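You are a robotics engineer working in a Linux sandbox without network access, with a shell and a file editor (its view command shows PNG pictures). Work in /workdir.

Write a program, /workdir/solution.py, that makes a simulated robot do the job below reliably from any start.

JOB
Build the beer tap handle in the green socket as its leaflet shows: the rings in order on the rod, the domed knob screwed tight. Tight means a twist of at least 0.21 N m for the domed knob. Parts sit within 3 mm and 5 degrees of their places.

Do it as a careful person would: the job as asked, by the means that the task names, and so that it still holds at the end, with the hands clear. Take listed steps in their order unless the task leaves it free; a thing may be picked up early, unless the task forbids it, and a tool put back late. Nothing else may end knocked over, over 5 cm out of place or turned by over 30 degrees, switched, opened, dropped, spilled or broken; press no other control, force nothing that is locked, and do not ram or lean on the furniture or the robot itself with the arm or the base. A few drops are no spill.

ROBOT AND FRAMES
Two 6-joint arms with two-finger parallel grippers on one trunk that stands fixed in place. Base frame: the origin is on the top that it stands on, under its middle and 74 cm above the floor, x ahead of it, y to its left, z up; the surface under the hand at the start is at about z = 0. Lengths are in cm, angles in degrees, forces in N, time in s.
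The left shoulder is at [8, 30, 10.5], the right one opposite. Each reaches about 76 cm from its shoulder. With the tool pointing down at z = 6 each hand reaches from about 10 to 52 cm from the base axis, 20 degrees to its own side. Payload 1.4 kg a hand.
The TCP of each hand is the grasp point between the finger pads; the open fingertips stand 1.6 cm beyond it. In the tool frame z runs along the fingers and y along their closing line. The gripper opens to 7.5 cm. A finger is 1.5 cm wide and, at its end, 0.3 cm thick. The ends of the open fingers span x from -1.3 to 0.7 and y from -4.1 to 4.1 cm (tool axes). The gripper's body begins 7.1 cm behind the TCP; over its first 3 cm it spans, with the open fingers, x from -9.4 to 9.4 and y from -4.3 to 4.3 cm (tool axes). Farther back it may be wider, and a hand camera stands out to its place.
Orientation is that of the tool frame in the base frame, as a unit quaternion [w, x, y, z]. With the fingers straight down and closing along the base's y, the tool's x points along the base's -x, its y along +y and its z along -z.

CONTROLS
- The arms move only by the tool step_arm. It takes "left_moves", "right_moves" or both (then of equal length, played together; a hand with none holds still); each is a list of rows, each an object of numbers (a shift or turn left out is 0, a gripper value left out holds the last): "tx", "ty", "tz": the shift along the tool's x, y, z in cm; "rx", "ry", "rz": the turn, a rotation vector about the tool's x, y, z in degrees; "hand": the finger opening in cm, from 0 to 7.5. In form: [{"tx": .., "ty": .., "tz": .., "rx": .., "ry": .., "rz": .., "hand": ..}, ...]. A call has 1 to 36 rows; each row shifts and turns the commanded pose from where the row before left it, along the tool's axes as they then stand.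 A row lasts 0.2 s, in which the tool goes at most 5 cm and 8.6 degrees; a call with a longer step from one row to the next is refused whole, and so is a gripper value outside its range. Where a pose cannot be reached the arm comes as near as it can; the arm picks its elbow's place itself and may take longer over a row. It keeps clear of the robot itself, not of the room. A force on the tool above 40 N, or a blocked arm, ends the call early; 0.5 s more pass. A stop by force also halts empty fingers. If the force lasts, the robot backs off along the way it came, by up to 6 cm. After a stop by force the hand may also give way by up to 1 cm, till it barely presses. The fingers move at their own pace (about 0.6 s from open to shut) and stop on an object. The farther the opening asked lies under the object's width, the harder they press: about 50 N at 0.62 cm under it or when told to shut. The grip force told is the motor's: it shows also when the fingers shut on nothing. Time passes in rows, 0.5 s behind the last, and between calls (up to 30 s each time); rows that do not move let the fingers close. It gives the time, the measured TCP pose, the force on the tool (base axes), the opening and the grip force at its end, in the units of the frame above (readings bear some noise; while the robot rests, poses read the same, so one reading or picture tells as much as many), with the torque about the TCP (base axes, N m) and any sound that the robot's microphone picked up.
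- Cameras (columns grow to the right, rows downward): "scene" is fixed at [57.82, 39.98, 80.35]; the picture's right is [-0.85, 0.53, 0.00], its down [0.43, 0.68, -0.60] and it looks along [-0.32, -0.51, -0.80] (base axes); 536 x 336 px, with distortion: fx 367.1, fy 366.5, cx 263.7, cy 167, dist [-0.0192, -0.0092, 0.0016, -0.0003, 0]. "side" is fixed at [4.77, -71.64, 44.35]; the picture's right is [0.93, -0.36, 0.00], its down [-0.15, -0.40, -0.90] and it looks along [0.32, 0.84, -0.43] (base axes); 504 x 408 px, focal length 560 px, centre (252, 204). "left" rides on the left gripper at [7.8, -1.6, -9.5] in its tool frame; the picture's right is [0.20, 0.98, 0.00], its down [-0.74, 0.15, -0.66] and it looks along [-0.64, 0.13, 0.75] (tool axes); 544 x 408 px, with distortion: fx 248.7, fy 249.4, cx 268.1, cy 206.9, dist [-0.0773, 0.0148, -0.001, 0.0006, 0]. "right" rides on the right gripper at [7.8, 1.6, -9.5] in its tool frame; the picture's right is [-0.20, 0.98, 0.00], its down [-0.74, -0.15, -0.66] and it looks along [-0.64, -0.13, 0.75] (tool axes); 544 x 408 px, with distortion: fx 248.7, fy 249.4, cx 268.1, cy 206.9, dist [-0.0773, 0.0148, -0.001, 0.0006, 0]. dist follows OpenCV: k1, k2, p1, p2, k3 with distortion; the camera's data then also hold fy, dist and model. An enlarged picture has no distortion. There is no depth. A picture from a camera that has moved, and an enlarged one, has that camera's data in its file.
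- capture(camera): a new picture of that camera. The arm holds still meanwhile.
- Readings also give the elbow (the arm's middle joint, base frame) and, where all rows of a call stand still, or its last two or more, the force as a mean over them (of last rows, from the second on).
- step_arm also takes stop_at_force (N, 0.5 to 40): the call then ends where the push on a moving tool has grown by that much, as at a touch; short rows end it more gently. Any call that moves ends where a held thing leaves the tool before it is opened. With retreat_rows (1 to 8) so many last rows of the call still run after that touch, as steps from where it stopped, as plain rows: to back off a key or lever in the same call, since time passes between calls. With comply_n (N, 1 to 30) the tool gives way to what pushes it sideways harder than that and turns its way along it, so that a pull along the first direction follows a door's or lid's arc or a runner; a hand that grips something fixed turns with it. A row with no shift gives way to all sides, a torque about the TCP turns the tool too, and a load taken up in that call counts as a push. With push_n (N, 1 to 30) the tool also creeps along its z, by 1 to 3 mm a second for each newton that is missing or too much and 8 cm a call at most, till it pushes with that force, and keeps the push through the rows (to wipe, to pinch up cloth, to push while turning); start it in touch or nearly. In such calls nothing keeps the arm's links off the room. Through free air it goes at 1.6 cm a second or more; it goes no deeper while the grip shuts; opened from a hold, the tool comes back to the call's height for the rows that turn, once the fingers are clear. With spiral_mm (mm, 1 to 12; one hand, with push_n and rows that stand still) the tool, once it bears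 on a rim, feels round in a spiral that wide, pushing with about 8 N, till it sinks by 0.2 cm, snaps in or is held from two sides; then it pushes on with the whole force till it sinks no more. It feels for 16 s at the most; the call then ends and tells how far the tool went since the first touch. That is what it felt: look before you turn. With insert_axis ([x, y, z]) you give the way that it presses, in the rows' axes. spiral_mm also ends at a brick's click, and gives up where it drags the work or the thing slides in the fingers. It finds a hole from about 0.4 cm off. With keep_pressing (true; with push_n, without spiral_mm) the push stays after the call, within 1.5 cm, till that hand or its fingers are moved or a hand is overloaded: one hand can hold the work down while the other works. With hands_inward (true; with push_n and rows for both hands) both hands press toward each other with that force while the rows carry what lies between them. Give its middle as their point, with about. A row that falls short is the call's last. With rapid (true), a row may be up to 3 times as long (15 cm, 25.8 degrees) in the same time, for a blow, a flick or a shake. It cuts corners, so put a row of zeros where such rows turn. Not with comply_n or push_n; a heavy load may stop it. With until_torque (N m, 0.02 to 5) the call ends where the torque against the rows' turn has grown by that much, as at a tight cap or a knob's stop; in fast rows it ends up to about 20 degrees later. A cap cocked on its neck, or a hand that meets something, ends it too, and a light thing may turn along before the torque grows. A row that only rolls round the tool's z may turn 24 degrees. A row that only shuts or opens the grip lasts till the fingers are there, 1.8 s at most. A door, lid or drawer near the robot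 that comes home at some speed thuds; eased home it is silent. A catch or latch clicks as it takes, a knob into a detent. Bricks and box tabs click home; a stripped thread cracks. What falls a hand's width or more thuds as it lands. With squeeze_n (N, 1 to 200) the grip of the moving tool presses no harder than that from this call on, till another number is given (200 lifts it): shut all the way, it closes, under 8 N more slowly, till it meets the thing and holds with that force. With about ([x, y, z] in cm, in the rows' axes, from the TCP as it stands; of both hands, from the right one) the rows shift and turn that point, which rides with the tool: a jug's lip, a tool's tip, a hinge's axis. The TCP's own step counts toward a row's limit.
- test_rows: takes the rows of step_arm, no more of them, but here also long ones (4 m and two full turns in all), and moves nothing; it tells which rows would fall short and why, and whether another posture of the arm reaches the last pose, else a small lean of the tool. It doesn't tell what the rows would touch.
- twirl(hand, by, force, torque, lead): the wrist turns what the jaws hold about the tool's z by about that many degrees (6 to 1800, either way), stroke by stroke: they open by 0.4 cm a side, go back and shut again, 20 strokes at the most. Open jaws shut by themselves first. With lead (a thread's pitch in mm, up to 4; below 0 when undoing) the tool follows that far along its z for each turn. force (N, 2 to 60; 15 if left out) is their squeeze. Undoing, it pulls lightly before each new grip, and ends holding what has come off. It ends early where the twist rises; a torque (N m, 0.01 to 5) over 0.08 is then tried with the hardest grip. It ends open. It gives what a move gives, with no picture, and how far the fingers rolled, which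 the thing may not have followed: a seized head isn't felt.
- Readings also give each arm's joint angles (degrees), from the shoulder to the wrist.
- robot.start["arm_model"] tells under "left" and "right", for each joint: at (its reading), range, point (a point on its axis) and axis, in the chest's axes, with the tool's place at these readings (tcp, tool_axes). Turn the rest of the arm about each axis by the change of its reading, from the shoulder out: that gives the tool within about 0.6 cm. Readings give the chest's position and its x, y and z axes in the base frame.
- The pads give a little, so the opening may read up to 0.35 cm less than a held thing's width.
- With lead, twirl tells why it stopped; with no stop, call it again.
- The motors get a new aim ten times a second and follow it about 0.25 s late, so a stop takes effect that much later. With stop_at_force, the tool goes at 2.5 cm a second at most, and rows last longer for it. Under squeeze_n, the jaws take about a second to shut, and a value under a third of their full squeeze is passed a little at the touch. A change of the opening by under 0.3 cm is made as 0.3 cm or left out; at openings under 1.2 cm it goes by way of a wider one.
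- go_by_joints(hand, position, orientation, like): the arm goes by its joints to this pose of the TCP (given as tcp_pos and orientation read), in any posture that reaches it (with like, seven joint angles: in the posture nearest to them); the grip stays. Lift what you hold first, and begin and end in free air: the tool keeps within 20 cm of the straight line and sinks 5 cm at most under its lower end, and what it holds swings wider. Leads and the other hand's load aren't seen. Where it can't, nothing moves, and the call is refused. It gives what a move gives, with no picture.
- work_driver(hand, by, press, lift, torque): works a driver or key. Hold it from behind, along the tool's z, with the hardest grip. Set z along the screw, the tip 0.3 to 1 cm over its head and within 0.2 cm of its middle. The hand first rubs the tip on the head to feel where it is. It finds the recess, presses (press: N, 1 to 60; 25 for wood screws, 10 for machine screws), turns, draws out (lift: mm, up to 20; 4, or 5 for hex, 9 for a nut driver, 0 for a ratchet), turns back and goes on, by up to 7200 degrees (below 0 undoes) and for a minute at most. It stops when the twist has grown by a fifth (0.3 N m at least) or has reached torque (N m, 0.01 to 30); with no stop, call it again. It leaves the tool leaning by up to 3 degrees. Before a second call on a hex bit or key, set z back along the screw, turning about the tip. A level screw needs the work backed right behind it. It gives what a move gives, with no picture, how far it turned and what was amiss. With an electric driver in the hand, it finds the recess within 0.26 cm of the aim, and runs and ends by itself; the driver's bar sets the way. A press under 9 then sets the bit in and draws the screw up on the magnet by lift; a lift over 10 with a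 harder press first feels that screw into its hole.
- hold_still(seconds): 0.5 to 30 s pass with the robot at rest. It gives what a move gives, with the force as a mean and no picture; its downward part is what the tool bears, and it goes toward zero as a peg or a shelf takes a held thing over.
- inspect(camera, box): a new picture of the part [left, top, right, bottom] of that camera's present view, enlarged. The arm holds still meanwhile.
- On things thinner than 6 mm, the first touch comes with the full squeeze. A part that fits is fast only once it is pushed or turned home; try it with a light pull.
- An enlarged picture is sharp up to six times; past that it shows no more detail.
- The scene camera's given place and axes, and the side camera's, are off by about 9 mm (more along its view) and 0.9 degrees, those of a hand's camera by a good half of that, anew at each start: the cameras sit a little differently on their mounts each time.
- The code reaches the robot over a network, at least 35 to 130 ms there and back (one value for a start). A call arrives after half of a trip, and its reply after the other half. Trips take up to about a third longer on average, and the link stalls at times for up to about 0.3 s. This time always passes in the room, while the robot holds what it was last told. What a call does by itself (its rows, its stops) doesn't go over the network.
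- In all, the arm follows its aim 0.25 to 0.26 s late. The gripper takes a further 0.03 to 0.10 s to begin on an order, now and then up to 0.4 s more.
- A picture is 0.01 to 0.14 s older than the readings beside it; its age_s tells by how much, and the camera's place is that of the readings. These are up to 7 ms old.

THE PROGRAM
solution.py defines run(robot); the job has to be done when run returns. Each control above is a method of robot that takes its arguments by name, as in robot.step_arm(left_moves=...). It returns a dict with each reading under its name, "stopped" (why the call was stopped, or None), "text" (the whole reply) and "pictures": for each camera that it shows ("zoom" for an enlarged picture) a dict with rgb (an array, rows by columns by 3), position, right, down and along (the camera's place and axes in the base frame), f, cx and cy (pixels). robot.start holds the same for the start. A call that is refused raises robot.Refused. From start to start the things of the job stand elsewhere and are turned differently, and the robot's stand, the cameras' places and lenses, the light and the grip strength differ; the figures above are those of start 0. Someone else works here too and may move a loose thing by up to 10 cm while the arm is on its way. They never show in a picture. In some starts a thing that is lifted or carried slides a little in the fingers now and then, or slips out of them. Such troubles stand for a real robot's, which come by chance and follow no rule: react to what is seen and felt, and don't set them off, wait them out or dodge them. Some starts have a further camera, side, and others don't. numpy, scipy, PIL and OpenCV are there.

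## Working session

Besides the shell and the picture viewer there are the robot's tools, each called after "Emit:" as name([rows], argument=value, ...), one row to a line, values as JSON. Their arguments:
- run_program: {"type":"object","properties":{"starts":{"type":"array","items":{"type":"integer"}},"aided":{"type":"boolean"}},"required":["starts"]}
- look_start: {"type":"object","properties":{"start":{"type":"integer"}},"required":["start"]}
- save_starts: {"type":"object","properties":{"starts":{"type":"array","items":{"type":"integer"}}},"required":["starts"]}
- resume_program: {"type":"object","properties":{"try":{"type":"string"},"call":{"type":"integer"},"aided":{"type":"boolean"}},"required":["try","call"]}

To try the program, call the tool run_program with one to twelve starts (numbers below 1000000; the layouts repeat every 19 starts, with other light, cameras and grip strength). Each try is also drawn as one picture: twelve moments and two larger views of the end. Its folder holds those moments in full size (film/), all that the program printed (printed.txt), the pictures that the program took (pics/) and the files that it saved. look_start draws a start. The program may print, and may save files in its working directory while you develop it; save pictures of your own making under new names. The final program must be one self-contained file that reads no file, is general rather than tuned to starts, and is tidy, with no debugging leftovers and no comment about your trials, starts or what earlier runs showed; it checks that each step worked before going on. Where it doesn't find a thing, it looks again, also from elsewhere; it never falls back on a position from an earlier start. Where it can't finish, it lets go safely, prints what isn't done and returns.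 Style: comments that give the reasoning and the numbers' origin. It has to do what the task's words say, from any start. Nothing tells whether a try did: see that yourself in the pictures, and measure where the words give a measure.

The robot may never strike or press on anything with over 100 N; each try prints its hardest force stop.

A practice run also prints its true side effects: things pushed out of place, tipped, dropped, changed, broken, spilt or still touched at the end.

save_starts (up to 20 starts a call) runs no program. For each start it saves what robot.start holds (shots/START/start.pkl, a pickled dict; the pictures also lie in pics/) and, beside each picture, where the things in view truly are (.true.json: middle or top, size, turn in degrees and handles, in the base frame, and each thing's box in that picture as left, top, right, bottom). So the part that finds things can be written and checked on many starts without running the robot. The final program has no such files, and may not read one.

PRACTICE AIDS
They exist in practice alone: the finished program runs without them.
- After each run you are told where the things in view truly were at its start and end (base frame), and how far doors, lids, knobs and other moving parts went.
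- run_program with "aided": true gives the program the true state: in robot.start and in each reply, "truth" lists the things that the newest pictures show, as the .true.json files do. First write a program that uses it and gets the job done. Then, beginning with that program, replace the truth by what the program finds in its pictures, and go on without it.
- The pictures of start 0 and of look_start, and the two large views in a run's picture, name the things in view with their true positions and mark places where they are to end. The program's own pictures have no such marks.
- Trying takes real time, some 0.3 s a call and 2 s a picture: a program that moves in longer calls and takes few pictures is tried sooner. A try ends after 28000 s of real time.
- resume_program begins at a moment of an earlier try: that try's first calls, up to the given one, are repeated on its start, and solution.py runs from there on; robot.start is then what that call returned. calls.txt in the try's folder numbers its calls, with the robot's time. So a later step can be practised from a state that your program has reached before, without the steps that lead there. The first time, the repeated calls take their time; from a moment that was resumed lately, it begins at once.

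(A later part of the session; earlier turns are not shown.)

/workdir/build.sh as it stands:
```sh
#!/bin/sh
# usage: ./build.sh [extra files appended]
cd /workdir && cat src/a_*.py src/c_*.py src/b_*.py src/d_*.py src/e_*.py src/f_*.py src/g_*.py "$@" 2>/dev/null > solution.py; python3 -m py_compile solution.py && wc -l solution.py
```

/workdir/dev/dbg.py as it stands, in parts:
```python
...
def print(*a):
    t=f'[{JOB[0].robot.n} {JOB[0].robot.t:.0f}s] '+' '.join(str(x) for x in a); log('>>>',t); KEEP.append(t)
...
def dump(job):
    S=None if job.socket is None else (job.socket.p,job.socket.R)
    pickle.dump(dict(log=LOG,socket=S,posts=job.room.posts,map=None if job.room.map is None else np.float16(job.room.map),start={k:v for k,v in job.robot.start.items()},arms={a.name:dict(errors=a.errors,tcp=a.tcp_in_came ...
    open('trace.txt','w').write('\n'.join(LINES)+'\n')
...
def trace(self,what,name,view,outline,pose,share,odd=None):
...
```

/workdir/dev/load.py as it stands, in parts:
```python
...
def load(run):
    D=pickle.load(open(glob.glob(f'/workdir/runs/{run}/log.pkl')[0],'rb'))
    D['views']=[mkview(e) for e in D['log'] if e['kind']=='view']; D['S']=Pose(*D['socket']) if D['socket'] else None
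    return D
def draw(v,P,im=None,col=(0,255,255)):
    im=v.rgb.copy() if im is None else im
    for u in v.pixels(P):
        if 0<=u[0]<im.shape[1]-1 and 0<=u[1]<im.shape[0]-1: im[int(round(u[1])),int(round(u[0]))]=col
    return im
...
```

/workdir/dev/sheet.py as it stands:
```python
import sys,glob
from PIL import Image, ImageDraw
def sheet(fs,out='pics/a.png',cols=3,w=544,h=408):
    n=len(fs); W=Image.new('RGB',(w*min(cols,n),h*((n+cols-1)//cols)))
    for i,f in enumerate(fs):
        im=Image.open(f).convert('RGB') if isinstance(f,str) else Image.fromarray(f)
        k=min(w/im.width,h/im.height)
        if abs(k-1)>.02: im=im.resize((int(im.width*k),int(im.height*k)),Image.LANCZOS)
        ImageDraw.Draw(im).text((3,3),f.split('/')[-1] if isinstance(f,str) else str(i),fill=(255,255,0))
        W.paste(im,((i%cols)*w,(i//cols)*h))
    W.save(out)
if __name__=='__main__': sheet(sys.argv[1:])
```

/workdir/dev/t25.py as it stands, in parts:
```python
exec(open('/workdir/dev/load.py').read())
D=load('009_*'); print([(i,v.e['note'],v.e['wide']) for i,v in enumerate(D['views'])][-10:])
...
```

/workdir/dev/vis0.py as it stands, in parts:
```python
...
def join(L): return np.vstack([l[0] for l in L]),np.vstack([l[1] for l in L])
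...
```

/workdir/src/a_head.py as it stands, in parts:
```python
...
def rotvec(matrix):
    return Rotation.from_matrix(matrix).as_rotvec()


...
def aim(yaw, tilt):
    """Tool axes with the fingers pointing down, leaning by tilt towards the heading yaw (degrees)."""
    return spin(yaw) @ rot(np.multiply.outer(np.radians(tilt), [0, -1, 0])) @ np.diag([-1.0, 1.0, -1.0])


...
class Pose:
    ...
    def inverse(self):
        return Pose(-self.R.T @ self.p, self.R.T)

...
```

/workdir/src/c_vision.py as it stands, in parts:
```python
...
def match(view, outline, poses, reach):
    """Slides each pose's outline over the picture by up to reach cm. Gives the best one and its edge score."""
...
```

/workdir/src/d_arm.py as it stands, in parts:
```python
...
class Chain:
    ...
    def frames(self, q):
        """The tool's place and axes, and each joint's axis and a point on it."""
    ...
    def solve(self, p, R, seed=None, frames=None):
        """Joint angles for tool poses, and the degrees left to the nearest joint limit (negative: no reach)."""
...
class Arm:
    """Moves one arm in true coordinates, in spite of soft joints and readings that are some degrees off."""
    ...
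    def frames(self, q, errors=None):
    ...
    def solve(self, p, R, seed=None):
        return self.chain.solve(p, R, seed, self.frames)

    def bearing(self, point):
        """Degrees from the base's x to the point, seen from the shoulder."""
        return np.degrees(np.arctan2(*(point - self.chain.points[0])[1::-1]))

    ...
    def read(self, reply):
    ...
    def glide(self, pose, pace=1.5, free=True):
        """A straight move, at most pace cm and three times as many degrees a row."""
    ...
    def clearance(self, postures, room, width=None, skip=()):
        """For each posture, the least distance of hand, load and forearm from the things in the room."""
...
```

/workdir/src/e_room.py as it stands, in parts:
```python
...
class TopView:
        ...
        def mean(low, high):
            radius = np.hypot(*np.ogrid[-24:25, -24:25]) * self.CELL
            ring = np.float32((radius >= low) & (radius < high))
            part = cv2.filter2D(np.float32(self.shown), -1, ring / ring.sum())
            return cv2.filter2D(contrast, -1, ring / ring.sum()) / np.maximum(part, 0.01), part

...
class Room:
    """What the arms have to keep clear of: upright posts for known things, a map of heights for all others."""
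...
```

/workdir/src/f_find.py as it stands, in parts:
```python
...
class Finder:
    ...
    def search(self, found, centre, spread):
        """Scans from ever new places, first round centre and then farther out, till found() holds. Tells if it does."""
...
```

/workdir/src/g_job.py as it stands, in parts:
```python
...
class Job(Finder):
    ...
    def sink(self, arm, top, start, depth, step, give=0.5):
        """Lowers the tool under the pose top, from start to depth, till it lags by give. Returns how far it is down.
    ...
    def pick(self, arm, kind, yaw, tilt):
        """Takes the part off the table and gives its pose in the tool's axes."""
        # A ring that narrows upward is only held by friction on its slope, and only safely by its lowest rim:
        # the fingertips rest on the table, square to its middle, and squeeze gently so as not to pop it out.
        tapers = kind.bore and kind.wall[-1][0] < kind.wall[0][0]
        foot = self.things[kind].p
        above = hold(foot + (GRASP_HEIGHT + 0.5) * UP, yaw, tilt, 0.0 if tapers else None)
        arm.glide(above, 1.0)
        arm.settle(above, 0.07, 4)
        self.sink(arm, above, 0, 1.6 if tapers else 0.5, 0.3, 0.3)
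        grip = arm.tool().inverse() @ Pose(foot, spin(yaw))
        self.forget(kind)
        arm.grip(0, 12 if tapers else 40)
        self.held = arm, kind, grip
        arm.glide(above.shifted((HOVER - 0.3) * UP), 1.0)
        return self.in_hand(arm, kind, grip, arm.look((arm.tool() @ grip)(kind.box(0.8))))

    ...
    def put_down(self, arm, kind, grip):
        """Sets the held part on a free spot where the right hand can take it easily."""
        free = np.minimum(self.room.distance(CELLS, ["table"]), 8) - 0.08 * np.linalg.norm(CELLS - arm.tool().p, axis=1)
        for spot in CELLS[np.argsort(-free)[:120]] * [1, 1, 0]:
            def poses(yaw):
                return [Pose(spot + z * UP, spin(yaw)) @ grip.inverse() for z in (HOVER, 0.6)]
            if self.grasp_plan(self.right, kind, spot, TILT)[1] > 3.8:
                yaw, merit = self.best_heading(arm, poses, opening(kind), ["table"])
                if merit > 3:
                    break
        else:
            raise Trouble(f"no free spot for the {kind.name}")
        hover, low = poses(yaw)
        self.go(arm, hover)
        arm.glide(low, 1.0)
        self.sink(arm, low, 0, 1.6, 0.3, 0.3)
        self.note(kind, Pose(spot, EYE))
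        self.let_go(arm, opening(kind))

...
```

```bash
cd /workdir && python3 - <<'E'
p='src/g_job.py'; s=open(p).read()
s=s.replace('''        self.sink(arm, above, 0, 1.6 if tapers else 0.5, 0.3, 0.3)
''','''        self.sink(arm, above, 0.5, 1.8 if tapers else 0.5, 0.3, 0.45)
''')
s=s.replace('''        self.sink(arm, low, 0, 1.6, 0.3, 0.3)
''','''        self.sink(arm, low, 0.3, 1.8, 0.3, 0.45)
''')
open(p,'w').write(s)
E
./build.sh dev/dbg.py
```

```text
1557 solution.py
```

Emit:
run_program(starts=[38,39,40,42,44,45,46,47], aided=true)

```text
start 38: the program ran to its end; ended at 1112 s after 992 calls; force stops 0; side effects: none; picture: runs/021_start38/film.png
truly, at the start (base frame, cm): core rod middle [43.0, -17.0, 8.6], turned -70.0 degrees; brown foot ring middle [47.5, 15.1, 1.1], turned -168.0 degrees; pale ring middle [30.0, -23.8, 0.8], turned 115.0 degrees; red cone ring middle [34.4, -16.8, 1.2], turned 39.0 degrees; black ring middle [37.5, 13.4, 0.8], turned 108.0 degrees; label barrel middle [45.2, 6.8, 1.5], turned 135.0 degrees; oak shoulder ring middle [33.5, 5.3, 0.8], turned -136.0 degrees; domed knob middle [46.0, 20.6, 1.6], turned -18.0 degrees; wide green sleeve middle [41.5, 29.0, 3.8], turned 90.0 degrees; red sleeve middle [34.5, 38.0, 3.8], turned 90.0 degrees; black thumb nut middle [37.5, 51.0, 12.5], turned -90.0 degrees; clamp washer middle [37.5, 51.0, 10.7], turned 90.0 degrees; worn sleeve middle [37.5, 51.0, 6.2], turned 90.0 degrees; pale slat middle [21.9, -40.6, 2.3], turned 0.0 degrees; handle peg middle [39.0, -53.3, 3.2], turned -90.0 degrees; pale slat middle [21.9, -44.8, 2.3], turned 0.0 degrees
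truly, at the end (base frame, cm): core rod middle [37.5, -5.0, 9.2], turned -30.0 degrees; brown foot ring middle [37.5, -5.0, 5.1], turned -180.0 degrees; pale ring middle [37.6, -5.0, 7.0], turned 140.0 degrees; red cone ring middle [37.5, -5.0, 9.0], turned 52.0 degrees; black ring middle [37.5, -5.0, 10.9], turned 92.0 degrees; label barrel middle [37.5, -5.0, 13.2], turned 149.0 degrees; oak shoulder ring middle [37.5, -5.0, 15.5], turned -156.0 degrees; domed knob middle [37.4, 24.7, 1.6], turned -7.0 degrees; pale slat middle [21.9, -40.6, 2.3], turned 0.0 degrees; red sleeve middle [34.5, 38.0, 3.8], turned 90.0 degrees; black thumb nut middle [37.5, 51.0, 12.5], turned -90.0 degrees; pale slat middle [21.9, -44.8, 2.3], turned 0.0 degrees; clamp washer middle [37.5, 51.0, 10.7], turned 90.0 degrees; pale slat middle [21.9, -49.0, 2.3], turned 0.0 degrees; worn sleeve middle [37.5, 51.0, 6.2], turned 90.0 degrees; wide green sleeve middle [41.5, 29.0, 3.8], turned 90.0 degrees
[352 407s] The oak shoulder ring is not seen in its place.
[474 539s] Trouble with the oak shoulder ring: the oak shoulder ring was not found.
[588 675s] Trouble with the oak shoulder ring: the oak shoulder ring was not found.
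[715 816s] Trouble with the oak shoulder ring: the oak shoulder ring was not found.
[854 968s] Trouble with the oak shoulder ring: the oak shoulder ring was not found.
[983 1099s] Trouble with the oak shoulder ring: the oak shoulder ring was not found.
[987 1104s] Giving up: the oak shoulder ring did not get to its place in 6 tries. Not done: oak shoulder ring, domed knob. cpu 66

start 39: the program ran to its end; ended at 740 s after 571 calls; force stops 0; side effects: none; picture: runs/021_start39/film.png
truly, at the start (base frame, cm): core rod middle [42.9, -27.0, 8.6], turned -73.0 degrees; brown foot ring middle [37.0, -30.6, 1.1], turned -145.0 degrees; pale ring middle [28.6, -11.9, 0.8], turned -118.0 degrees; red cone ring middle [45.9, -11.4, 1.2], turned 82.0 degrees; black ring middle [27.8, -22.2, 0.8], turned 97.0 degrees; label barrel middle [40.5, 2.3, 1.5], turned 58.0 degrees; oak shoulder ring middle [27.1, -36.6, 0.8], turned -72.0 degrees; domed knob middle [36.7, 10.0, 1.6], turned -129.0 degrees; red sleeve middle [34.5, 28.0, 3.8], turned 90.0 degrees; black thumb nut middle [37.5, 41.0, 12.5], turned -90.0 degrees; clamp washer middle [37.5, 41.0, 10.7], turned 90.0 degrees; worn sleeve middle [37.5, 41.0, 6.2], turned 90.0 degrees; wide green sleeve middle [41.5, 19.0, 3.8], turned 90.0 degrees; leaflet middle [61.9, 41.0, 13.3], turned -90.0 degrees; leaflet middle [62.4, -16.5, 13.3], turned -92.0 degrees; pale slat middle [21.9, -50.6, 2.3], turned 0.0 degrees
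truly, at the end (base frame, cm): core rod middle [37.5, -15.0, 9.2], turned -33.0 degrees; brown foot ring middle [37.5, -15.0, 5.1], turned -143.0 degrees; pale ring middle [37.5, -15.0, 7.0], turned -159.0 degrees; red cone ring middle [37.5, -15.0, 9.0], turned 109.0 degrees; black ring middle [37.5, -15.1, 10.9], turned 99.0 degrees; label barrel middle [37.5, -15.0, 13.2], turned 37.0 degrees; oak shoulder ring middle [37.6, -15.0, 15.5], turned -20.0 degrees; domed knob middle [37.5, -15.0, 17.9], turned -169.0 degrees; black thumb nut middle [37.5, 41.0, 12.5], turned -90.0 degrees; clamp washer middle [37.5, 41.0, 10.7], turned 90.0 degrees; red sleeve middle [34.5, 28.0, 3.8], turned 90.0 degrees; pale slat middle [21.9, -50.6, 2.3], turned 0.0 degrees; pale slat middle [21.9, -54.8, 2.3], turned 0.0 degrees; pale slat middle [21.9, -59.0, 2.3], turned 0.0 degrees; wide green sleeve middle [41.5, 19.0, 3.8], turned 90.0 degrees; pale slat middle [21.9, -63.2, 2.3], turned 0.0 degrees
[566 734s] The knob is tight: 0.41 N m, where 0.21 are asked.
[570 737s] The tap handle is built. cpu 14

start 40: the program ran to its end; ended at 742 s after 550 calls; force stops 0; side effects: none; picture: runs/021_start40/film.png
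truly, at the start (base frame, cm): core rod middle [38.0, -22.0, 8.6], turned -70.0 degrees; brown foot ring middle [20.4, -12.1, 1.1], turned 127.0 degrees; pale ring middle [28.6, -25.6, 0.8], turned 122.0 degrees; red cone ring middle [35.9, 11.0, 1.2], turned 153.0 degrees; black ring middle [20.7, -20.1, 0.8], turned 113.0 degrees; label barrel middle [41.9, -6.7, 1.5], turned -32.0 degrees; oak shoulder ring middle [18.9, 1.1, 0.8], turned -123.0 degrees; domed knob middle [31.2, 3.0, 1.6], turned -37.0 degrees; wide green sleeve middle [36.5, 24.0, 3.8], turned 90.0 degrees; red sleeve middle [29.5, 33.0, 3.8], turned 90.0 degrees; black thumb nut middle [32.5, 46.0, 12.5], turned -90.0 degrees; clamp washer middle [32.5, 46.0, 10.7], turned 90.0 degrees; worn sleeve middle [32.5, 46.0, 6.2], turned 90.0 degrees; leaflet middle [56.9, 46.0, 13.3], turned -90.0 degrees; pale slat middle [16.9, -45.5, 2.3], turned 0.0 degrees; handle peg middle [34.0, -58.3, 3.2], turned -90.0 degrees
truly, at the end (base frame, cm): core rod middle [32.5, -10.0, 9.2], turned -33.0 degrees; brown foot ring middle [32.5, -10.0, 5.1], turned 128.0 degrees; pale ring middle [32.5, -10.0, 7.0], turned 141.0 degrees; red cone ring middle [32.4, -10.0, 9.0], turned 134.0 degrees; black ring middle [32.5, -10.0, 10.9], turned 143.0 degrees; label barrel middle [32.4, -10.0, 13.2], turned 2.0 degrees; oak shoulder ring middle [32.4, -10.0, 15.5], turned -159.0 degrees; domed knob middle [32.5, -10.0, 17.9], turned -58.0 degrees; black thumb nut middle [32.5, 46.0, 12.5], turned -90.0 degrees; clamp washer middle [32.5, 46.0, 10.7], turned 90.0 degrees; red sleeve middle [29.5, 33.0, 3.8], turned 90.0 degrees; worn sleeve middle [32.5, 46.0, 6.2], turned 90.0 degrees; pale slat middle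 [16.9, -45.5, 2.3], turned 0.0 degrees; pale slat middle [16.9, -49.8, 2.3], turned 0.0 degrees; wide green sleeve middle [36.5, 24.0, 3.8], turned 90.0 degrees; pale slat middle [16.9, -54.0, 2.3], turned 0.0 degrees
[545 735s] The knob is tight: 0.37 N m, where 0.21 are asked.
[549 738s] The tap handle is built. cpu 14

start 42: the program ran to its end; ended at 696 s after 522 calls; force stops 0; side effects: none; picture: runs/021_start42/film.png
truly, at the start (base frame, cm): core rod middle [33.0, -22.0, 8.6], turned -70.0 degrees; brown foot ring middle [17.2, -3.1, 1.1], turned 104.0 degrees; pale ring middle [19.0, -9.9, 0.8], turned -135.0 degrees; red cone ring middle [22.3, 4.7, 1.2], turned 149.0 degrees; black ring middle [32.7, 3.7, 0.8], turned -31.0 degrees; label barrel middle [36.1, -14.0, 1.5], turned 113.0 degrees; oak shoulder ring middle [27.2, -28.9, 0.8], turned -64.0 degrees; domed knob middle [19.0, 14.4, 1.6], turned -26.0 degrees; wide green sleeve middle [31.5, 24.0, 3.8], turned 90.0 degrees; red sleeve middle [24.5, 33.0, 3.8], turned 90.0 degrees; black thumb nut middle [27.5, 46.0, 12.5], turned -90.0 degrees; clamp washer middle [27.5, 46.0, 10.7], turned 90.0 degrees; leaflet middle [51.9, 46.0, 13.3], turned -90.0 degrees; worn sleeve middle [27.5, 46.0, 6.2], turned 90.0 degrees; leaflet middle [52.1, -11.0, 13.3], turned -89.0 degrees; pale slat middle [11.9, -45.6, 2.3], turned 0.0 degrees
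truly, at the end (base frame, cm): core rod middle [27.5, -10.0, 9.2], turned -33.0 degrees; brown foot ring middle [27.5, -10.0, 5.1], turned 80.0 degrees; pale ring middle [27.5, -10.0, 7.0], turned -96.0 degrees; red cone ring middle [27.4, -10.0, 9.0], turned 123.0 degrees; black ring middle [27.5, -10.1, 10.9], turned -42.0 degrees; label barrel middle [27.5, -10.1, 13.2], turned -157.0 degrees; oak shoulder ring middle [27.5, -10.1, 15.5], turned -61.0 degrees; domed knob middle [27.5, -10.0, 17.9], turned -62.0 degrees; black thumb nut middle [27.5, 46.0, 12.5], turned -90.0 degrees; clamp washer middle [27.5, 46.0, 10.7], turned 90.0 degrees; red sleeve middle [24.5, 33.0, 3.8], turned 90.0 degrees; worn sleeve middle [27.5, 46.0, 6.2], turned 90.0 degrees; wide green sleeve middle [31.5, 24.0, 3.8], turned 90.0 degrees; pale slat middle [11.9, -45.6, 2.3], turned 0.0 degrees; pale slat middle [11.9, -49.8, 2.3], turned 0.0 degrees; handle peg middle [29.0, -58.3, 3.2], turned -90.0 degrees
[517 689s] The knob is tight: 0.42 N m, where 0.21 are asked.
[521 692s] The tap handle is built. cpu 13

start 44: the program ran to its end; ended at 322 s after 290 calls; force stops 0; side effects: none; picture: runs/021_start44/film.png
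truly, at the start (base frame, cm): core rod middle [38.0, -22.0, 8.6], turned -70.0 degrees; brown foot ring middle [26.1, 5.8, 1.1], turned -169.0 degrees; pale ring middle [26.7, -28.9, 0.8], turned -130.0 degrees; red cone ring middle [40.0, 6.0, 1.2], turned -96.0 degrees; black ring middle [13.8, -23.0, 0.8], turned -142.0 degrees; label barrel middle [26.6, 13.2, 1.5], turned -22.0 degrees; oak shoulder ring middle [38.8, -3.6, 0.8], turned -115.0 degrees; domed knob middle [18.1, -10.3, 1.6], turned 63.0 degrees; wide green sleeve middle [36.5, 24.0, 3.8], turned 90.0 degrees; red sleeve middle [29.5, 33.0, 3.8], turned 90.0 degrees; black thumb nut middle [32.5, 46.0, 12.5], turned -90.0 degrees; clamp washer middle [32.5, 46.0, 10.7], turned 90.0 degrees; worn sleeve middle [32.5, 46.0, 6.2], turned 90.0 degrees; leaflet middle [57.3, -14.2, 13.3], turned -88.0 degrees; leaflet middle [56.9, 46.0, 13.3], turned -90.0 degrees; pale slat middle [16.9, -45.5, 2.3], turned 0.0 degrees
truly, at the end (base frame, cm): core rod middle [32.5, -10.0, 9.2], turned -30.0 degrees; brown foot ring middle [32.5, -10.0, 5.1], turned 163.0 degrees; pale ring middle [32.5, -10.0, 7.0], turned -83.0 degrees; red cone ring middle [32.5, -10.0, 9.0], turned -105.0 degrees; black ring middle [13.8, -23.0, 0.8], turned -142.0 degrees; label barrel middle [26.6, 13.2, 1.5], turned -22.0 degrees; oak shoulder ring middle [38.8, -3.6, 0.8], turned -115.0 degrees; domed knob middle [18.1, -10.3, 1.6], turned 63.0 degrees; black thumb nut middle [32.5, 46.0, 12.5], turned -90.0 degrees; clamp washer middle [32.5, 46.0, 10.7], turned 90.0 degrees; red sleeve middle [29.5, 33.0, 3.8], turned 90.0 degrees; worn sleeve middle [32.5, 46.0, 6.2], turned 90.0 degrees; pale slat middle [16.9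, -45.5, 2.3], turned 0.0 degrees; pale slat middle [16.9, -49.8, 2.3], turned 0.0 degrees; wide green sleeve middle [36.5, 24.0, 3.8], turned 90.0 degrees; pale slat middle [16.9, -54.0, 2.3], turned 0.0 degrees
[251 276s] Trouble with the black ring: the right arm stopped short: out of reach.
[257 283s] Trouble with the black ring: the right arm stopped short: out of reach.
[263 290s] Trouble with the black ring: the right arm stopped short: out of reach.
[269 297s] Trouble with the black ring: the right arm stopped short: out of reach.
[275 304s] Trouble with the black ring: the right arm stopped short: out of reach.
[281 311s] Trouble with the black ring: the right arm stopped short: out of reach.
[285 315s] Giving up: the black ring did not get to its place in 6 tries. Not done: black ring, label barrel, oak shoulder ring, domed knob. cpu 13

start 45: the program ran to its end; ended at 724 s after 557 calls; force stops 0; side effects: none; picture: runs/021_start45/film.png
truly, at the start (base frame, cm): core rod middle [33.0, -27.0, 8.6], turned -70.0 degrees; brown foot ring middle [37.2, -20.9, 1.1], turned -54.0 degrees; pale ring middle [15.4, -16.3, 0.8], turned -11.0 degrees; red cone ring middle [26.8, -1.0, 1.2], turned -152.0 degrees; black ring middle [36.6, -13.7, 0.8], turned 67.0 degrees; label barrel middle [29.3, -37.4, 1.5], turned -164.0 degrees; oak shoulder ring middle [16.6, -9.4, 0.8], turned 98.0 degrees; domed knob middle [24.8, 11.5, 1.6], turned -158.0 degrees; wide green sleeve middle [31.5, 19.0, 3.8], turned 90.0 degrees; leaflet middle [51.9, 41.0, 13.3], turned -90.0 degrees; black thumb nut middle [27.5, 41.0, 12.5], turned -90.0 degrees; clamp washer middle [27.5, 41.0, 10.7], turned 90.0 degrees; worn sleeve middle [27.5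, 41.0, 6.2], turned 90.0 degrees; leaflet middle [52.4, -16.0, 13.3], turned -88.0 degrees; pale slat middle [11.9, -50.6, 2.3], turned 0.0 degrees; handle peg middle [29.0, -63.3, 3.2], turned -90.0 degrees
truly, at the end (base frame, cm): core rod middle [27.5, -15.0, 9.2], turned -33.0 degrees; brown foot ring middle [27.5, -15.0, 5.1], turned -58.0 degrees; pale ring middle [27.5, -15.0, 7.0], turned -80.0 degrees; red cone ring middle [27.5, -15.0, 9.0], turned -175.0 degrees; black ring middle [27.5, -15.0, 10.9], turned 110.0 degrees; label barrel middle [27.4, -15.0, 13.2], turned -113.0 degrees; oak shoulder ring middle [27.5, -15.0, 15.5], turned 66.0 degrees; domed knob middle [27.5, -15.0, 17.9], turned 178.0 degrees; black thumb nut middle [27.5, 41.0, 12.5], turned -90.0 degrees; clamp washer middle [27.5, 41.0, 10.7], turned 90.0 degrees; worn sleeve middle [27.5, 41.0, 6.2], turned 90.0 degrees; wide green sleeve middle [31.5, 19.0, 3.8], turned 90.0 degrees; pale slat middle [11.9, -50.6, 2.3], turned 0.0 degrees; pale slat middle [11.9, -54.8, 2.3], turned 0.0 degrees; leaflet middle [51.9, 41.0, 13.3], turned -90.0 degrees; handle peg middle [29.0, -63.3, 3.2], turned -90.0 degrees
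[92 101s] Trouble with the core rod: the rod is not where it was.
[552 717s] The knob is tight: 0.40 N m, where 0.21 are asked.
[556 720s] The tap handle is built. cpu 16

start 46: the program ran to its end; ended at 752 s after 550 calls; force stops 0; side effects: none; picture: runs/021_start46/film.png
truly, at the start (base frame, cm): core rod middle [38.0, -22.0, 8.6], turned -70.0 degrees; brown foot ring middle [30.5, -19.9, 1.1], turned -110.0 degrees; pale ring middle [17.2, -18.9, 0.8], turned 57.0 degrees; red cone ring middle [48.1, 12.4, 1.2], turned 92.0 degrees; black ring middle [28.3, -30.2, 0.8], turned -145.0 degrees; label barrel middle [17.9, 3.9, 1.5], turned -54.0 degrees; oak shoulder ring middle [17.0, -9.3, 0.8], turned 127.0 degrees; domed knob middle [32.2, 7.3, 1.6], turned 6.0 degrees; wide green sleeve middle [36.5, 24.0, 3.8], turned 90.0 degrees; red sleeve middle [29.5, 33.0, 3.8], turned 90.0 degrees; clamp washer middle [32.5, 46.0, 10.7], turned 90.0 degrees; black thumb nut middle [32.5, 46.0, 12.5], turned -90.0 degrees; worn sleeve middle [32.5, 46.0, 6.2], turned 90.0 degrees; leaflet middle [55.9, -15.7, 13.3], turned -93.0 degrees; leaflet middle [56.9, 46.0, 13.3], turned -90.0 degrees; pale slat middle [16.9, -45.5, 2.3], turned 0.0 degrees
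truly, at the end (base frame, cm): core rod middle [32.5, -10.0, 9.2], turned -33.0 degrees; brown foot ring middle [32.6, -10.0, 5.1], turned -77.0 degrees; pale ring middle [32.5, -10.0, 7.0], turned 89.0 degrees; red cone ring middle [32.5, -10.0, 9.0], turned 105.0 degrees; black ring middle [32.5, -10.0, 10.9], turned -110.0 degrees; label barrel middle [32.5, -10.0, 13.2], turned -94.0 degrees; oak shoulder ring middle [32.5, -10.0, 15.5], turned 116.0 degrees; domed knob middle [32.5, -10.0, 17.9], turned -17.0 degrees; black thumb nut middle [32.5, 46.0, 12.5], turned -90.0 degrees; clamp washer middle [32.5, 46.0, 10.7], turned 90.0 degrees; worn sleeve middle [32.5, 46.0, 6.2], turned 90.0 degrees; red sleeve middle [29.5, 33.0, 3.8], turned 90.0 degrees; pale slat middle [16.9, -45.5, 2.3], turned 0.0 degrees; pale slat middle [16.9, -49.8, 2.3], turned 0.0 degrees; wide green sleeve middle [36.5, 24.0, 3.8], turned 90.0 degrees; pale slat middle [16.9, -54.0, 2.3], turned 0.0 degrees
[79 93s] Trouble with the core rod: the rod is not where it was.
[545 744s] The knob is tight: 0.39 N m, where 0.21 are asked.
[549 748s] The tap handle is built. cpu 14

start 47: the program ran to its end; ended at 742 s after 572 calls; force stops 0; side effects: none; picture: runs/021_start47/film.png
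truly, at the start (base frame, cm): core rod middle [43.1, -32.5, 8.6], turned -74.0 degrees; brown foot ring middle [41.3, 0.5, 1.1], turned 164.0 degrees; pale ring middle [25.7, -10.6, 0.8], turned -23.0 degrees; red cone ring middle [47.0, -16.4, 1.2], turned 137.0 degrees; black ring middle [36.0, -10.3, 0.8], turned 143.0 degrees; label barrel middle [31.5, 8.9, 1.5], turned -112.0 degrees; oak shoulder ring middle [46.6, -24.7, 0.8], turned 102.0 degrees; domed knob middle [42.8, -5.2, 1.6], turned -148.0 degrees; black thumb nut middle [37.5, 36.0, 12.5], turned -90.0 degrees; clamp washer middle [37.5, 36.0, 10.7], turned 90.0 degrees; worn sleeve middle [37.5, 36.0, 6.2], turned 90.0 degrees; red sleeve middle [34.5, 23.0, 3.8], turned 90.0 degrees; wide green sleeve middle [41.5, 14.0, 3.8], turned 90.0 degrees; leaflet middle [61.9, 36.0, 13.3], turned -90.0 degrees; leaflet middle [61.9, -20.0, 13.3], turned -90.0 degrees; pale slat middle [21.9, -55.6, 2.3], turned 0.0 degrees
truly, at the end (base frame, cm): core rod middle [37.5, -20.0, 9.2], turned -33.0 degrees; brown foot ring middle [37.5, -20.0, 5.1], turned 88.0 degrees; pale ring middle [37.5, -20.0, 7.0], turned -8.0 degrees; red cone ring middle [37.5, -20.0, 9.0], turned 159.0 degrees; black ring middle [37.5, -20.0, 10.9], turned 84.0 degrees; label barrel middle [37.5, -20.0, 13.2], turned -150.0 degrees; oak shoulder ring middle [37.5, -19.9, 15.5], turned 89.0 degrees; domed knob middle [37.5, -20.0, 17.9], turned -170.0 degrees; black thumb nut middle [37.5, 36.0, 12.5], turned -90.0 degrees; clamp washer middle [37.5, 36.0, 10.7], turned 90.0 degrees; worn sleeve middle [37.5, 36.0, 6.2], turned 90.0 degrees; red sleeve middle [34.5, 23.0, 3.8], turned 90.0 degrees; pale slat middle [21.9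, -55.6, 2.3], turned 0.0 degrees; pale slat middle [21.9, -59.8, 2.3], turned 0.0 degrees; pale slat middle [21.9, -64.0, 2.3], turned 0.0 degrees; wide green sleeve middle [41.5, 14.0, 3.8], turned 90.0 degrees
[567 735s] The knob is tight: 0.36 N m, where 0.21 are asked.
[571 738s] The tap handle is built. cpu 16
```

```bash
cd /workdir; cat > dev/stats.py <<'E'
import sys,glob,re,numpy as np,collections
np.set_printoptions(precision=2,suppress=True,linewidth=190)
S=collections.defaultdict(list); E=collections.defaultdict(list)
for pat in sys.argv[1:]:
  for f in sorted(glob.glob(f'/workdir/runs/{pat}/trace.txt')):
    for l in open(f):
        m=re.match(r'\[(\d+) v(\d+) (\w)\] (rod near|rod stands|rod|foot|in hand|tip|sits|socket|holder|seat|probe) (.{0,5}) (-?\d\.\d\d) lean',l)
        if m:
            k=(m[4],m[5]); S[k].append((float(m[6]),f.split('/')[3][4:].replace('start','')+':'+m[2]))
            e=re.search(r'err \[([^\]]*)\]',l)
            if e: E[k].append([float(x) for x in e[1].split()])
for k in sorted(S):
    v=sorted(S[k]); e=np.array(E[k])
    print(k,len(v),'med %.2f'%v[len(v)//2][0],'low',' '.join('%.2f(%s)'%x for x in v[:4]), '' if not len(e) else 'err mean %s max %s'%(e.mean(0),np.abs(e).max(0)))
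E
python3 dev/stats.py '02[01]_*'; grep -n -B3 -A12 "approach right oak" runs/021_start38/trace.txt | cut -c1-160 | head -40; grep -A14 "sits red" runs/021_start44/trace.txt | cut -c1-170; tail -50 runs/021_start44/calls.txt | head -14 | cut -c1-260
```

```text
('foot', '') 20 med 0.84 low 0.75(22:52) 0.76(22:51) 0.76(42:42) 0.76(44:46) err mean [ 0.03  0.02 -0.08] max [0.3  0.28 0.28]
('holder', '') 104 med 0.20 low 0.07(22:30) 0.07(39:26) 0.07(46:28) 0.08(40:23) 
('in hand', 'black') 19 med 0.87 low 0.79(45:71) 0.80(39:70) 0.82(42:58) 0.82(46:65) err mean [ 0.04 -0.01 -0.05] max [0.28 0.2  0.13]
('in hand', 'brown') 22 med 0.81 low 0.69(46:51) 0.70(24:74) 0.71(40:55) 0.74(39:49) err mean [ 0.01 -0.05 -0.  ] max [0.36 0.21 0.12]
('in hand', 'domed') 18 med 0.83 low 0.67(40:79) 0.72(45:83) 0.78(24:99) 0.78(47:84) err mean [ 0.03 -0.01  0.  ] max [0.22 0.23 0.19]
('in hand', 'label') 19 med 0.83 low 0.67(39:75) 0.70(39:76) 0.73(38:63) 0.76(46:70) err mean [-0.02 -0.05  0.03] max [0.17 0.27 0.17]
('in hand', 'oak s') 18 med 0.80 low 0.74(39:80) 0.74(47:78) 0.76(40:75) 0.76(45:80) err mean [-0.01  0.03  0.01] max [0.18 0.18 0.13]
('in hand', 'pale ') 21 med 0.82 low 0.64(44:54) 0.66(46:55) 0.70(38:51) 0.73(42:50) err mean [-0.07 -0.01  0.01] max [0.23 0.13 0.12]
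('in hand', 'red c') 21 med 0.88 low 0.78(40:63) 0.82(47:66) 0.84(46:61) 0.85(45:67) err mean [-0.01 -0.03  0.01] max [0.64 0.2  0.29]
('rod', '') 12 med 0.78 low 0.53(44:32) 0.55(22:44) 0.64(42:35) 0.66(39:32) err mean [ 0.05 -0.05 -0.03] max [0.4  0.27 0.22]
('rod near', '') 12 med 0.75 low 0.21(45:51) 0.27(46:43) 0.39(42:41) 0.41(22:50) err mean [ 0.06 -0.07 -0.03] max [0.37 0.34 0.18]
('rod stands', '') 10 med 0.83 low 0.69(38:43) 0.74(46:49) 0.76(47:51) 0.77(45:57) err mean [ 0.04 -0.04 -0.08] max [0.11 0.16 0.17]
('sits', 'black') 9 med 0.68 low 0.57(39:73) 0.61(40:69) 0.66(46:67) 0.67(45:73) err mean [-0.02 -0.01 -0.  ] max [0.12 0.14 0.05]
('sits', 'brown') 10 med 0.82 low 0.52(44:52) 0.64(47:55) 0.79(38:49) 0.79(46:53) err mean [-0.03  0.   -0.03] max [0.1  0.1  0.07]
('sits', 'domed') 8 med 0.89 low 0.80(45:85) 0.81(22:86) 0.83(46:79) 0.89(24:100) err mean [ 0.01 -0.04 -0.04] max [0.06 0.1  0.07]
('sits', 'label') 9 med 0.80 low 0.49(45:77) 0.52(47:76) 0.77(42:64) 0.79(22:73) err mean [-0.1  -0.05 -0.01] max [0.21 0.17 0.05]
('sits', 'oak s') 9 med 0.68 low 0.42(38:69) 0.64(47:80) 0.66(40:77) 0.66(46:75) err mean [ 0.   -0.   -0.05] max [0.08 0.16 0.1 ]
('sits', 'pale ') 10 med 0.82 low 0.79(47:64) 0.80(38:53) 0.80(45:65) 0.81(39:64) err mean [-0.1  -0.05  0.02] max [0.2  0.17 0.08]
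('sits', 'red c') 10 med 0.82 low 0.69(47:68) 0.70(46:63) 0.73(39:68) 0.81(24:84) err mean [-0.05 -0.02 -0.01] max [0.1  0.1  0.05]
('socket', '') 161 med 0.90 low 0.46(44:14) 0.66(40:40) 0.72(47:18) 0.77(47:2) 
('tip', 'black') 10 med 0.97 low 0.20(38:60) 0.92(24:87) 0.95(22:68) 0.95(46:66) 
('tip', 'brown') 10 med 0.95 low 0.27(22:56) 0.33(38:48) 0.75(44:51) 0.92(39:50) 
('tip', 'domed') 10 med 0.78 low 0.36(22:85) 0.62(42:71) 0.69(46:78) 0.75(24:99) 
('tip', 'label') 10 med 0.97 low 0.28(38:64) 0.94(24:91) 0.94(47:75) 0.95(39:77) 
('tip', 'oak s') 9 med 0.97 low 0.16(39:81) 0.33(38:68) 0.92(46:74) 0.95(45:80) 
('tip', 'pale ') 11 med 0.95 low 0.19(40:60) 0.83(44:55) 0.84(44:56) 0.89(39:63) 
('tip', 'red c') 10 med 0.97 low 0.84(44:60) 0.88(24:83) 0.92(38:56) 0.95(42:55) 
106-   sink 6.01 of 2.60..6.10 F[2.3 2.7 2.7]
107-[315 v65 r] sits label 0.82 lean 0.5 yaw -0 at [-0.05 -0.16 11.7 ] err [-0.06 -0.17  0.  ] t0
108-[315 365s] -- search   12
109:[315 365s] -- approach right oak shoulder ring 58 25
110-[318 v66 r] recognise oak s 0.87 lean 0.0 yaw 0 odd 1.3 at [-3.9  10.13 -0.05] err [ 0.18 -0.14 -0.05] t0
111-   sink 0.78 of 0.50..1.80 F[-2.3 -2.4  2.4]
112-[329 v67 r] in hand oak s 0.77 lean 0.7 yaw 59 at [-4.05  9.99  4.11] err [ 0.02 -0.07  0.01] t1
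113-[331 v68 r] in hand oak s 0.82 lean 0.3 yaw 39 at [-0.16  0.15 19.89] err [ 0.04 -0.15 -0.01] t1
114-[331 v68 r] tip oak s 0.33 lean 0.0 yaw 39 at [-0.03  0.   17.4 ]
115-   sink 2.28 of 0.00..2.60 F[1.1 2.2 2.4]
116-   sink 2.68 of 2.60..3.10 F[1.7 1.8 1.9]
117-[352 v69 r] sits oak s 0.42 lean 0.2 yaw 0 at [ 0.01 -0.04 14.75] err [ 0.   -0.04  0.05] t0
118->>> [352 407s] The oak shoulder ring is not seen in its place.
119-[352 407s] -- search   12
120-[356 v72 r] recognise domed 0.97 lean 0.0 yaw -0 odd 0.4 at [-0.4  29.54  0.06] err [-0.06 -0.15  0.06] t0
121-[458 v149 r] recognise domed 0.81 lean 0.0 yaw 0 odd 0.0 at [-0.66 29.48  0.08] err [-0.32 -0.22  0.08] t0
[249 v61 r] sits red c 0.82 lean 0.4 yaw -0 at [-0.09  0.05  7.85] err [-0.09  0.04  0.05] t0
[249 271s] -- search   12
[249 271s] -- approach right black ring -12 -10
>>> [251 276s] Trouble with the black ring: the right arm stopped short: out of reach.
[251 276s] -- recover
[255 281s] -- search   12
[255 281s] -- approach right black ring -12 -10
>>> [257 283s] Trouble with the black ring: the right arm stopped short: out of reach.
[257 283s] -- recover
[261 288s] -- search   12
[261 288s] -- approach right black ring -12 -10
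>>> [263 290s] Trouble with the black ring: the right arm stopped short: out of reach.
[263 290s] -- recover
[267 294s] -- search   12
[267 294s] -- approach right black ring -12 -10
241 262.2 s step_arm
242 263.5 s step_arm
243 264.7 s step_arm
244 265.9 s step_arm
245 267.1 s step_arm
246 268.0 s step_arm
247 269.4 s step_arm
248 270.8 s step_arm
249 270.9 s inspect
250 272.6 s step_arm
251 276.4 s step_arm
252 277.2 s step_arm
253 278.6 s step_arm
254 279.4 s step_arm
```

```bash
cd /workdir && cat > dev/show.py <<'E'
# usage: show.py run:view ... ; draws fits
import sys
exec(open('/workdir/dev/load.py').read())
ims=[]; cache={}
for a in sys.argv[1:]:
    run,i=a.split(':'); run=run.replace('_','_start')
    D=cache.setdefault(run,None) or load(run); cache[run]=D
    v=D['views'][int(i)]; im=np.uint8(np.clip(255*(v.rgb/255.)**0.65,0,255))
    for f in v.e.get('fits',[]): im=draw(v,f[2],im)
    cv2.putText(im,a,(4,16),0,.55,(255,255,0),1)
    ims.append(cv2.resize(im,(544,408)))
while len(ims)%3: ims.append(0*ims[0])
im=np.vstack([np.hstack(ims[i:i+3]) for i in range(0,len(ims),3)])
cv2.imwrite('/workdir/pics/a.png',im[...,::-1])
E
python3 dev/show.py 021_38:69 021_38:68 021_38:60 021_39:81 021_45:51 021_46:43 021_45:77 021_44:52 021_40:60
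```

```text
(no output)
```

View /workdir/pics/a.png

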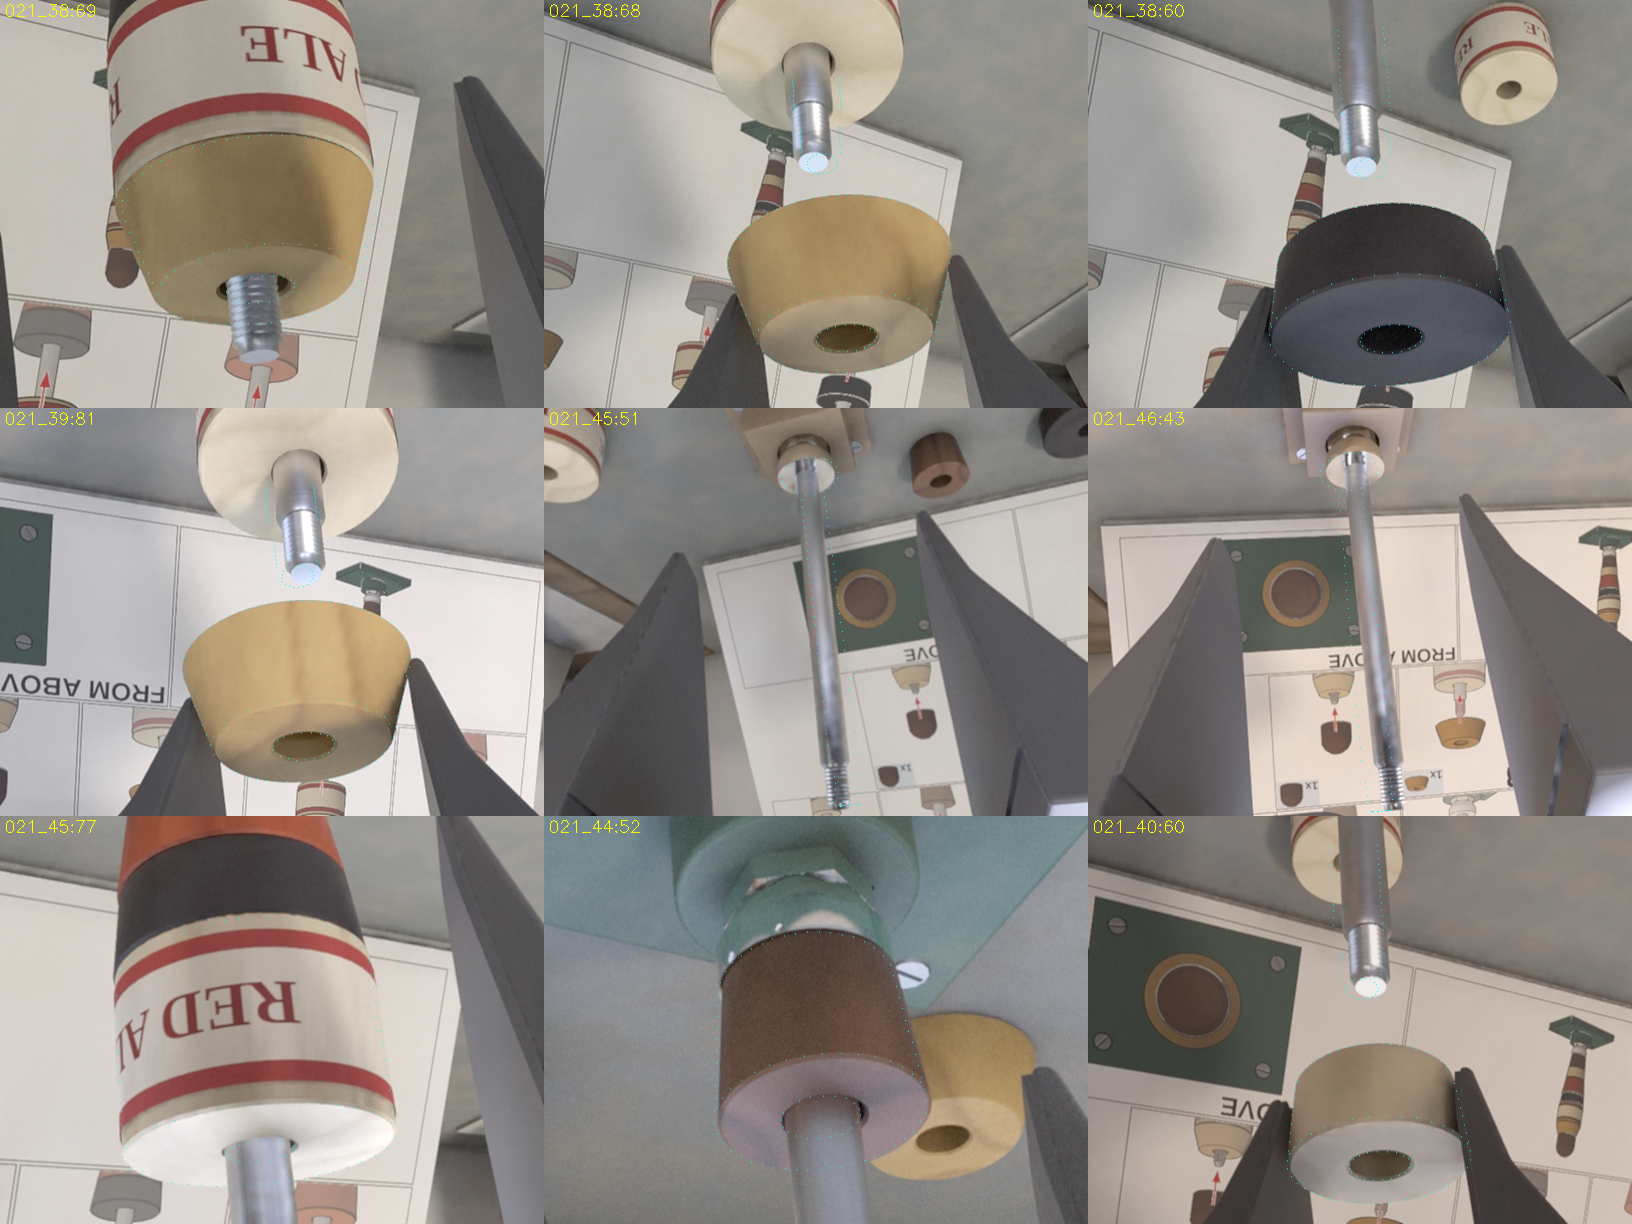

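```bash
cd /workdir && cat > dev/exp_reach.py <<'E'

import pickle
def run(robot):
    arms=[Arm(robot,'right'),Arm(robot,'left')]; room=Room(arms); room.least_height=-5
    a=arms[0]; rng=np.random.default_rng(1); out=[]; n=0
    a.glide(Pose(np.array([30,-20,20.]),aim(20,22)))
    a.glide(Pose(np.array([28,-18,14.]),aim(20,15)))
    p0,R0,_,_=a.chain.frames(a.command); P0=Pose(p0[0],R0[0])
    while len(out)<500:
        f=np.array([rng.uniform(6,24),rng.uniform(-32,8),rng.uniform(2,12)]); tilt=rng.uniform(-25,42); yaw=a.bearing(f)+rng.uniform(-110,110)
        P=Pose(f,aim(yaw,tilt)); q,sl=a.solve(P.p,P.R)
        if sl[0]<3: continue
        c=a.clearance(q,room,7.5)[0]
        if c<-1.5 or c>5: continue
        D=P0.inverse()@P
        row=dict(zip(("tx","ty","tz","rx","ry","rz"),np.r_[D.p,np.degrees(rotvec(D.R))].tolist()))
        r=robot.test_rows(right_moves=[row]); out.append((f,yaw,tilt,q[0],c,r['text']))
    pickle.dump((out,robot.start),open('reach.pkl','wb'))
E
./build.sh dev/exp_reach.py
```

```text
1502 solution.py
```

Emit:
run_program(starts=[44], aided=true)

```text
start 44: the program ran to its end; ended at 58 s after 502 calls; force stops 0; side effects: none; picture: runs/022_start44/film.png
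truly, at the start (base frame, cm): core rod middle [38.0, -22.0, 8.6], turned -70.0 degrees; brown foot ring middle [26.1, 5.8, 1.1], turned -169.0 degrees; pale ring middle [26.7, -28.9, 0.8], turned -130.0 degrees; red cone ring middle [40.0, 6.0, 1.2], turned -96.0 degrees; black ring middle [13.8, -23.0, 0.8], turned -142.0 degrees; label barrel middle [26.6, 13.2, 1.5], turned -22.0 degrees; oak shoulder ring middle [38.8, -3.6, 0.8], turned -115.0 degrees; domed knob middle [18.1, -10.3, 1.6], turned 63.0 degrees; wide green sleeve middle [36.5, 24.0, 3.8], turned 90.0 degrees; red sleeve middle [29.5, 33.0, 3.8], turned 90.0 degrees; black thumb nut middle [32.5, 46.0, 12.5], turned -90.0 degrees; clamp washer middle [32.5, 46.0, 10.7], turned 90.0 degrees; worn sleeve middle [32.5, 46.0, 6.2], turned 90.0 degrees; leaflet middle [57.3, -14.2, 13.3], turned -88.0 degrees; leaflet middle [56.9, 46.0, 13.3], turned -90.0 degrees; pale slat middle [16.9, -45.5, 2.3], turned 0.0 degrees
truly, at the end (base frame, cm): core rod middle [38.0, -22.0, 8.6], turned -71.0 degrees; brown foot ring middle [26.1, 5.8, 1.1], turned -169.0 degrees; pale ring middle [26.7, -28.9, 0.8], turned -130.0 degrees; red cone ring middle [40.0, 6.0, 1.2], turned -96.0 degrees; black ring middle [13.8, -23.0, 0.8], turned -142.0 degrees; label barrel middle [26.6, 13.2, 1.5], turned -22.0 degrees; oak shoulder ring middle [38.8, -3.6, 0.8], turned -115.0 degrees; domed knob middle [18.1, -10.3, 1.6], turned 63.0 degrees; wide green sleeve middle [36.5, 24.0, 3.8], turned 90.0 degrees; red sleeve middle [29.5, 33.0, 3.8], turned 90.0 degrees; black thumb nut middle [32.5, 46.0, 12.5], turned -90.0 degrees; clamp washer middle [32.5, 46.0, 10.7], turned 90.0 degrees; worn sleeve middle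 [32.5, 46.0, 6.2], turned 90.0 degrees; leaflet middle [56.9, 46.0, 13.3], turned -90.0 degrees; leaflet middle [57.3, -14.2, 13.3], turned -88.0 degrees; pale slat middle [16.9, -45.5, 2.3], turned 0.0 degrees
```

```bash
cd /workdir && cat > dev/t30.py <<'E'
exec(open('/workdir/dev/load.py').read())
import re,collections
out,start=pickle.load(open('runs/022_start44/reach.pkl','rb'))
C=collections.Counter(re.sub(r'-?\d+\.?\d*','#',o[5])[:260] for o in out)
for k,v in C.most_common(8): print(v,repr(k))
bad=np.array(['short' in o[5] and 'No row' not in o[5] for o in out])
E
python3 dev/t30.py
```

```text
428 'every row is in reach'
42 "right hand would fall short: row # (row #: the arm would meet the robot's body; short by # cm and # degrees; no clear posture reaches the last pose from here; it does with the tool turned by [#, #, #] degrees about the base axes)"
27 "right hand would fall short: row # (row #: the arm would meet the robot's body; short by # cm and # degrees; no clear posture reaches the last pose from here)"
3 "right hand would fall short: row # (row #: the arm would meet the robot's body; short by # cm and # degrees; another posture of the arm reaches the last pose)"
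```

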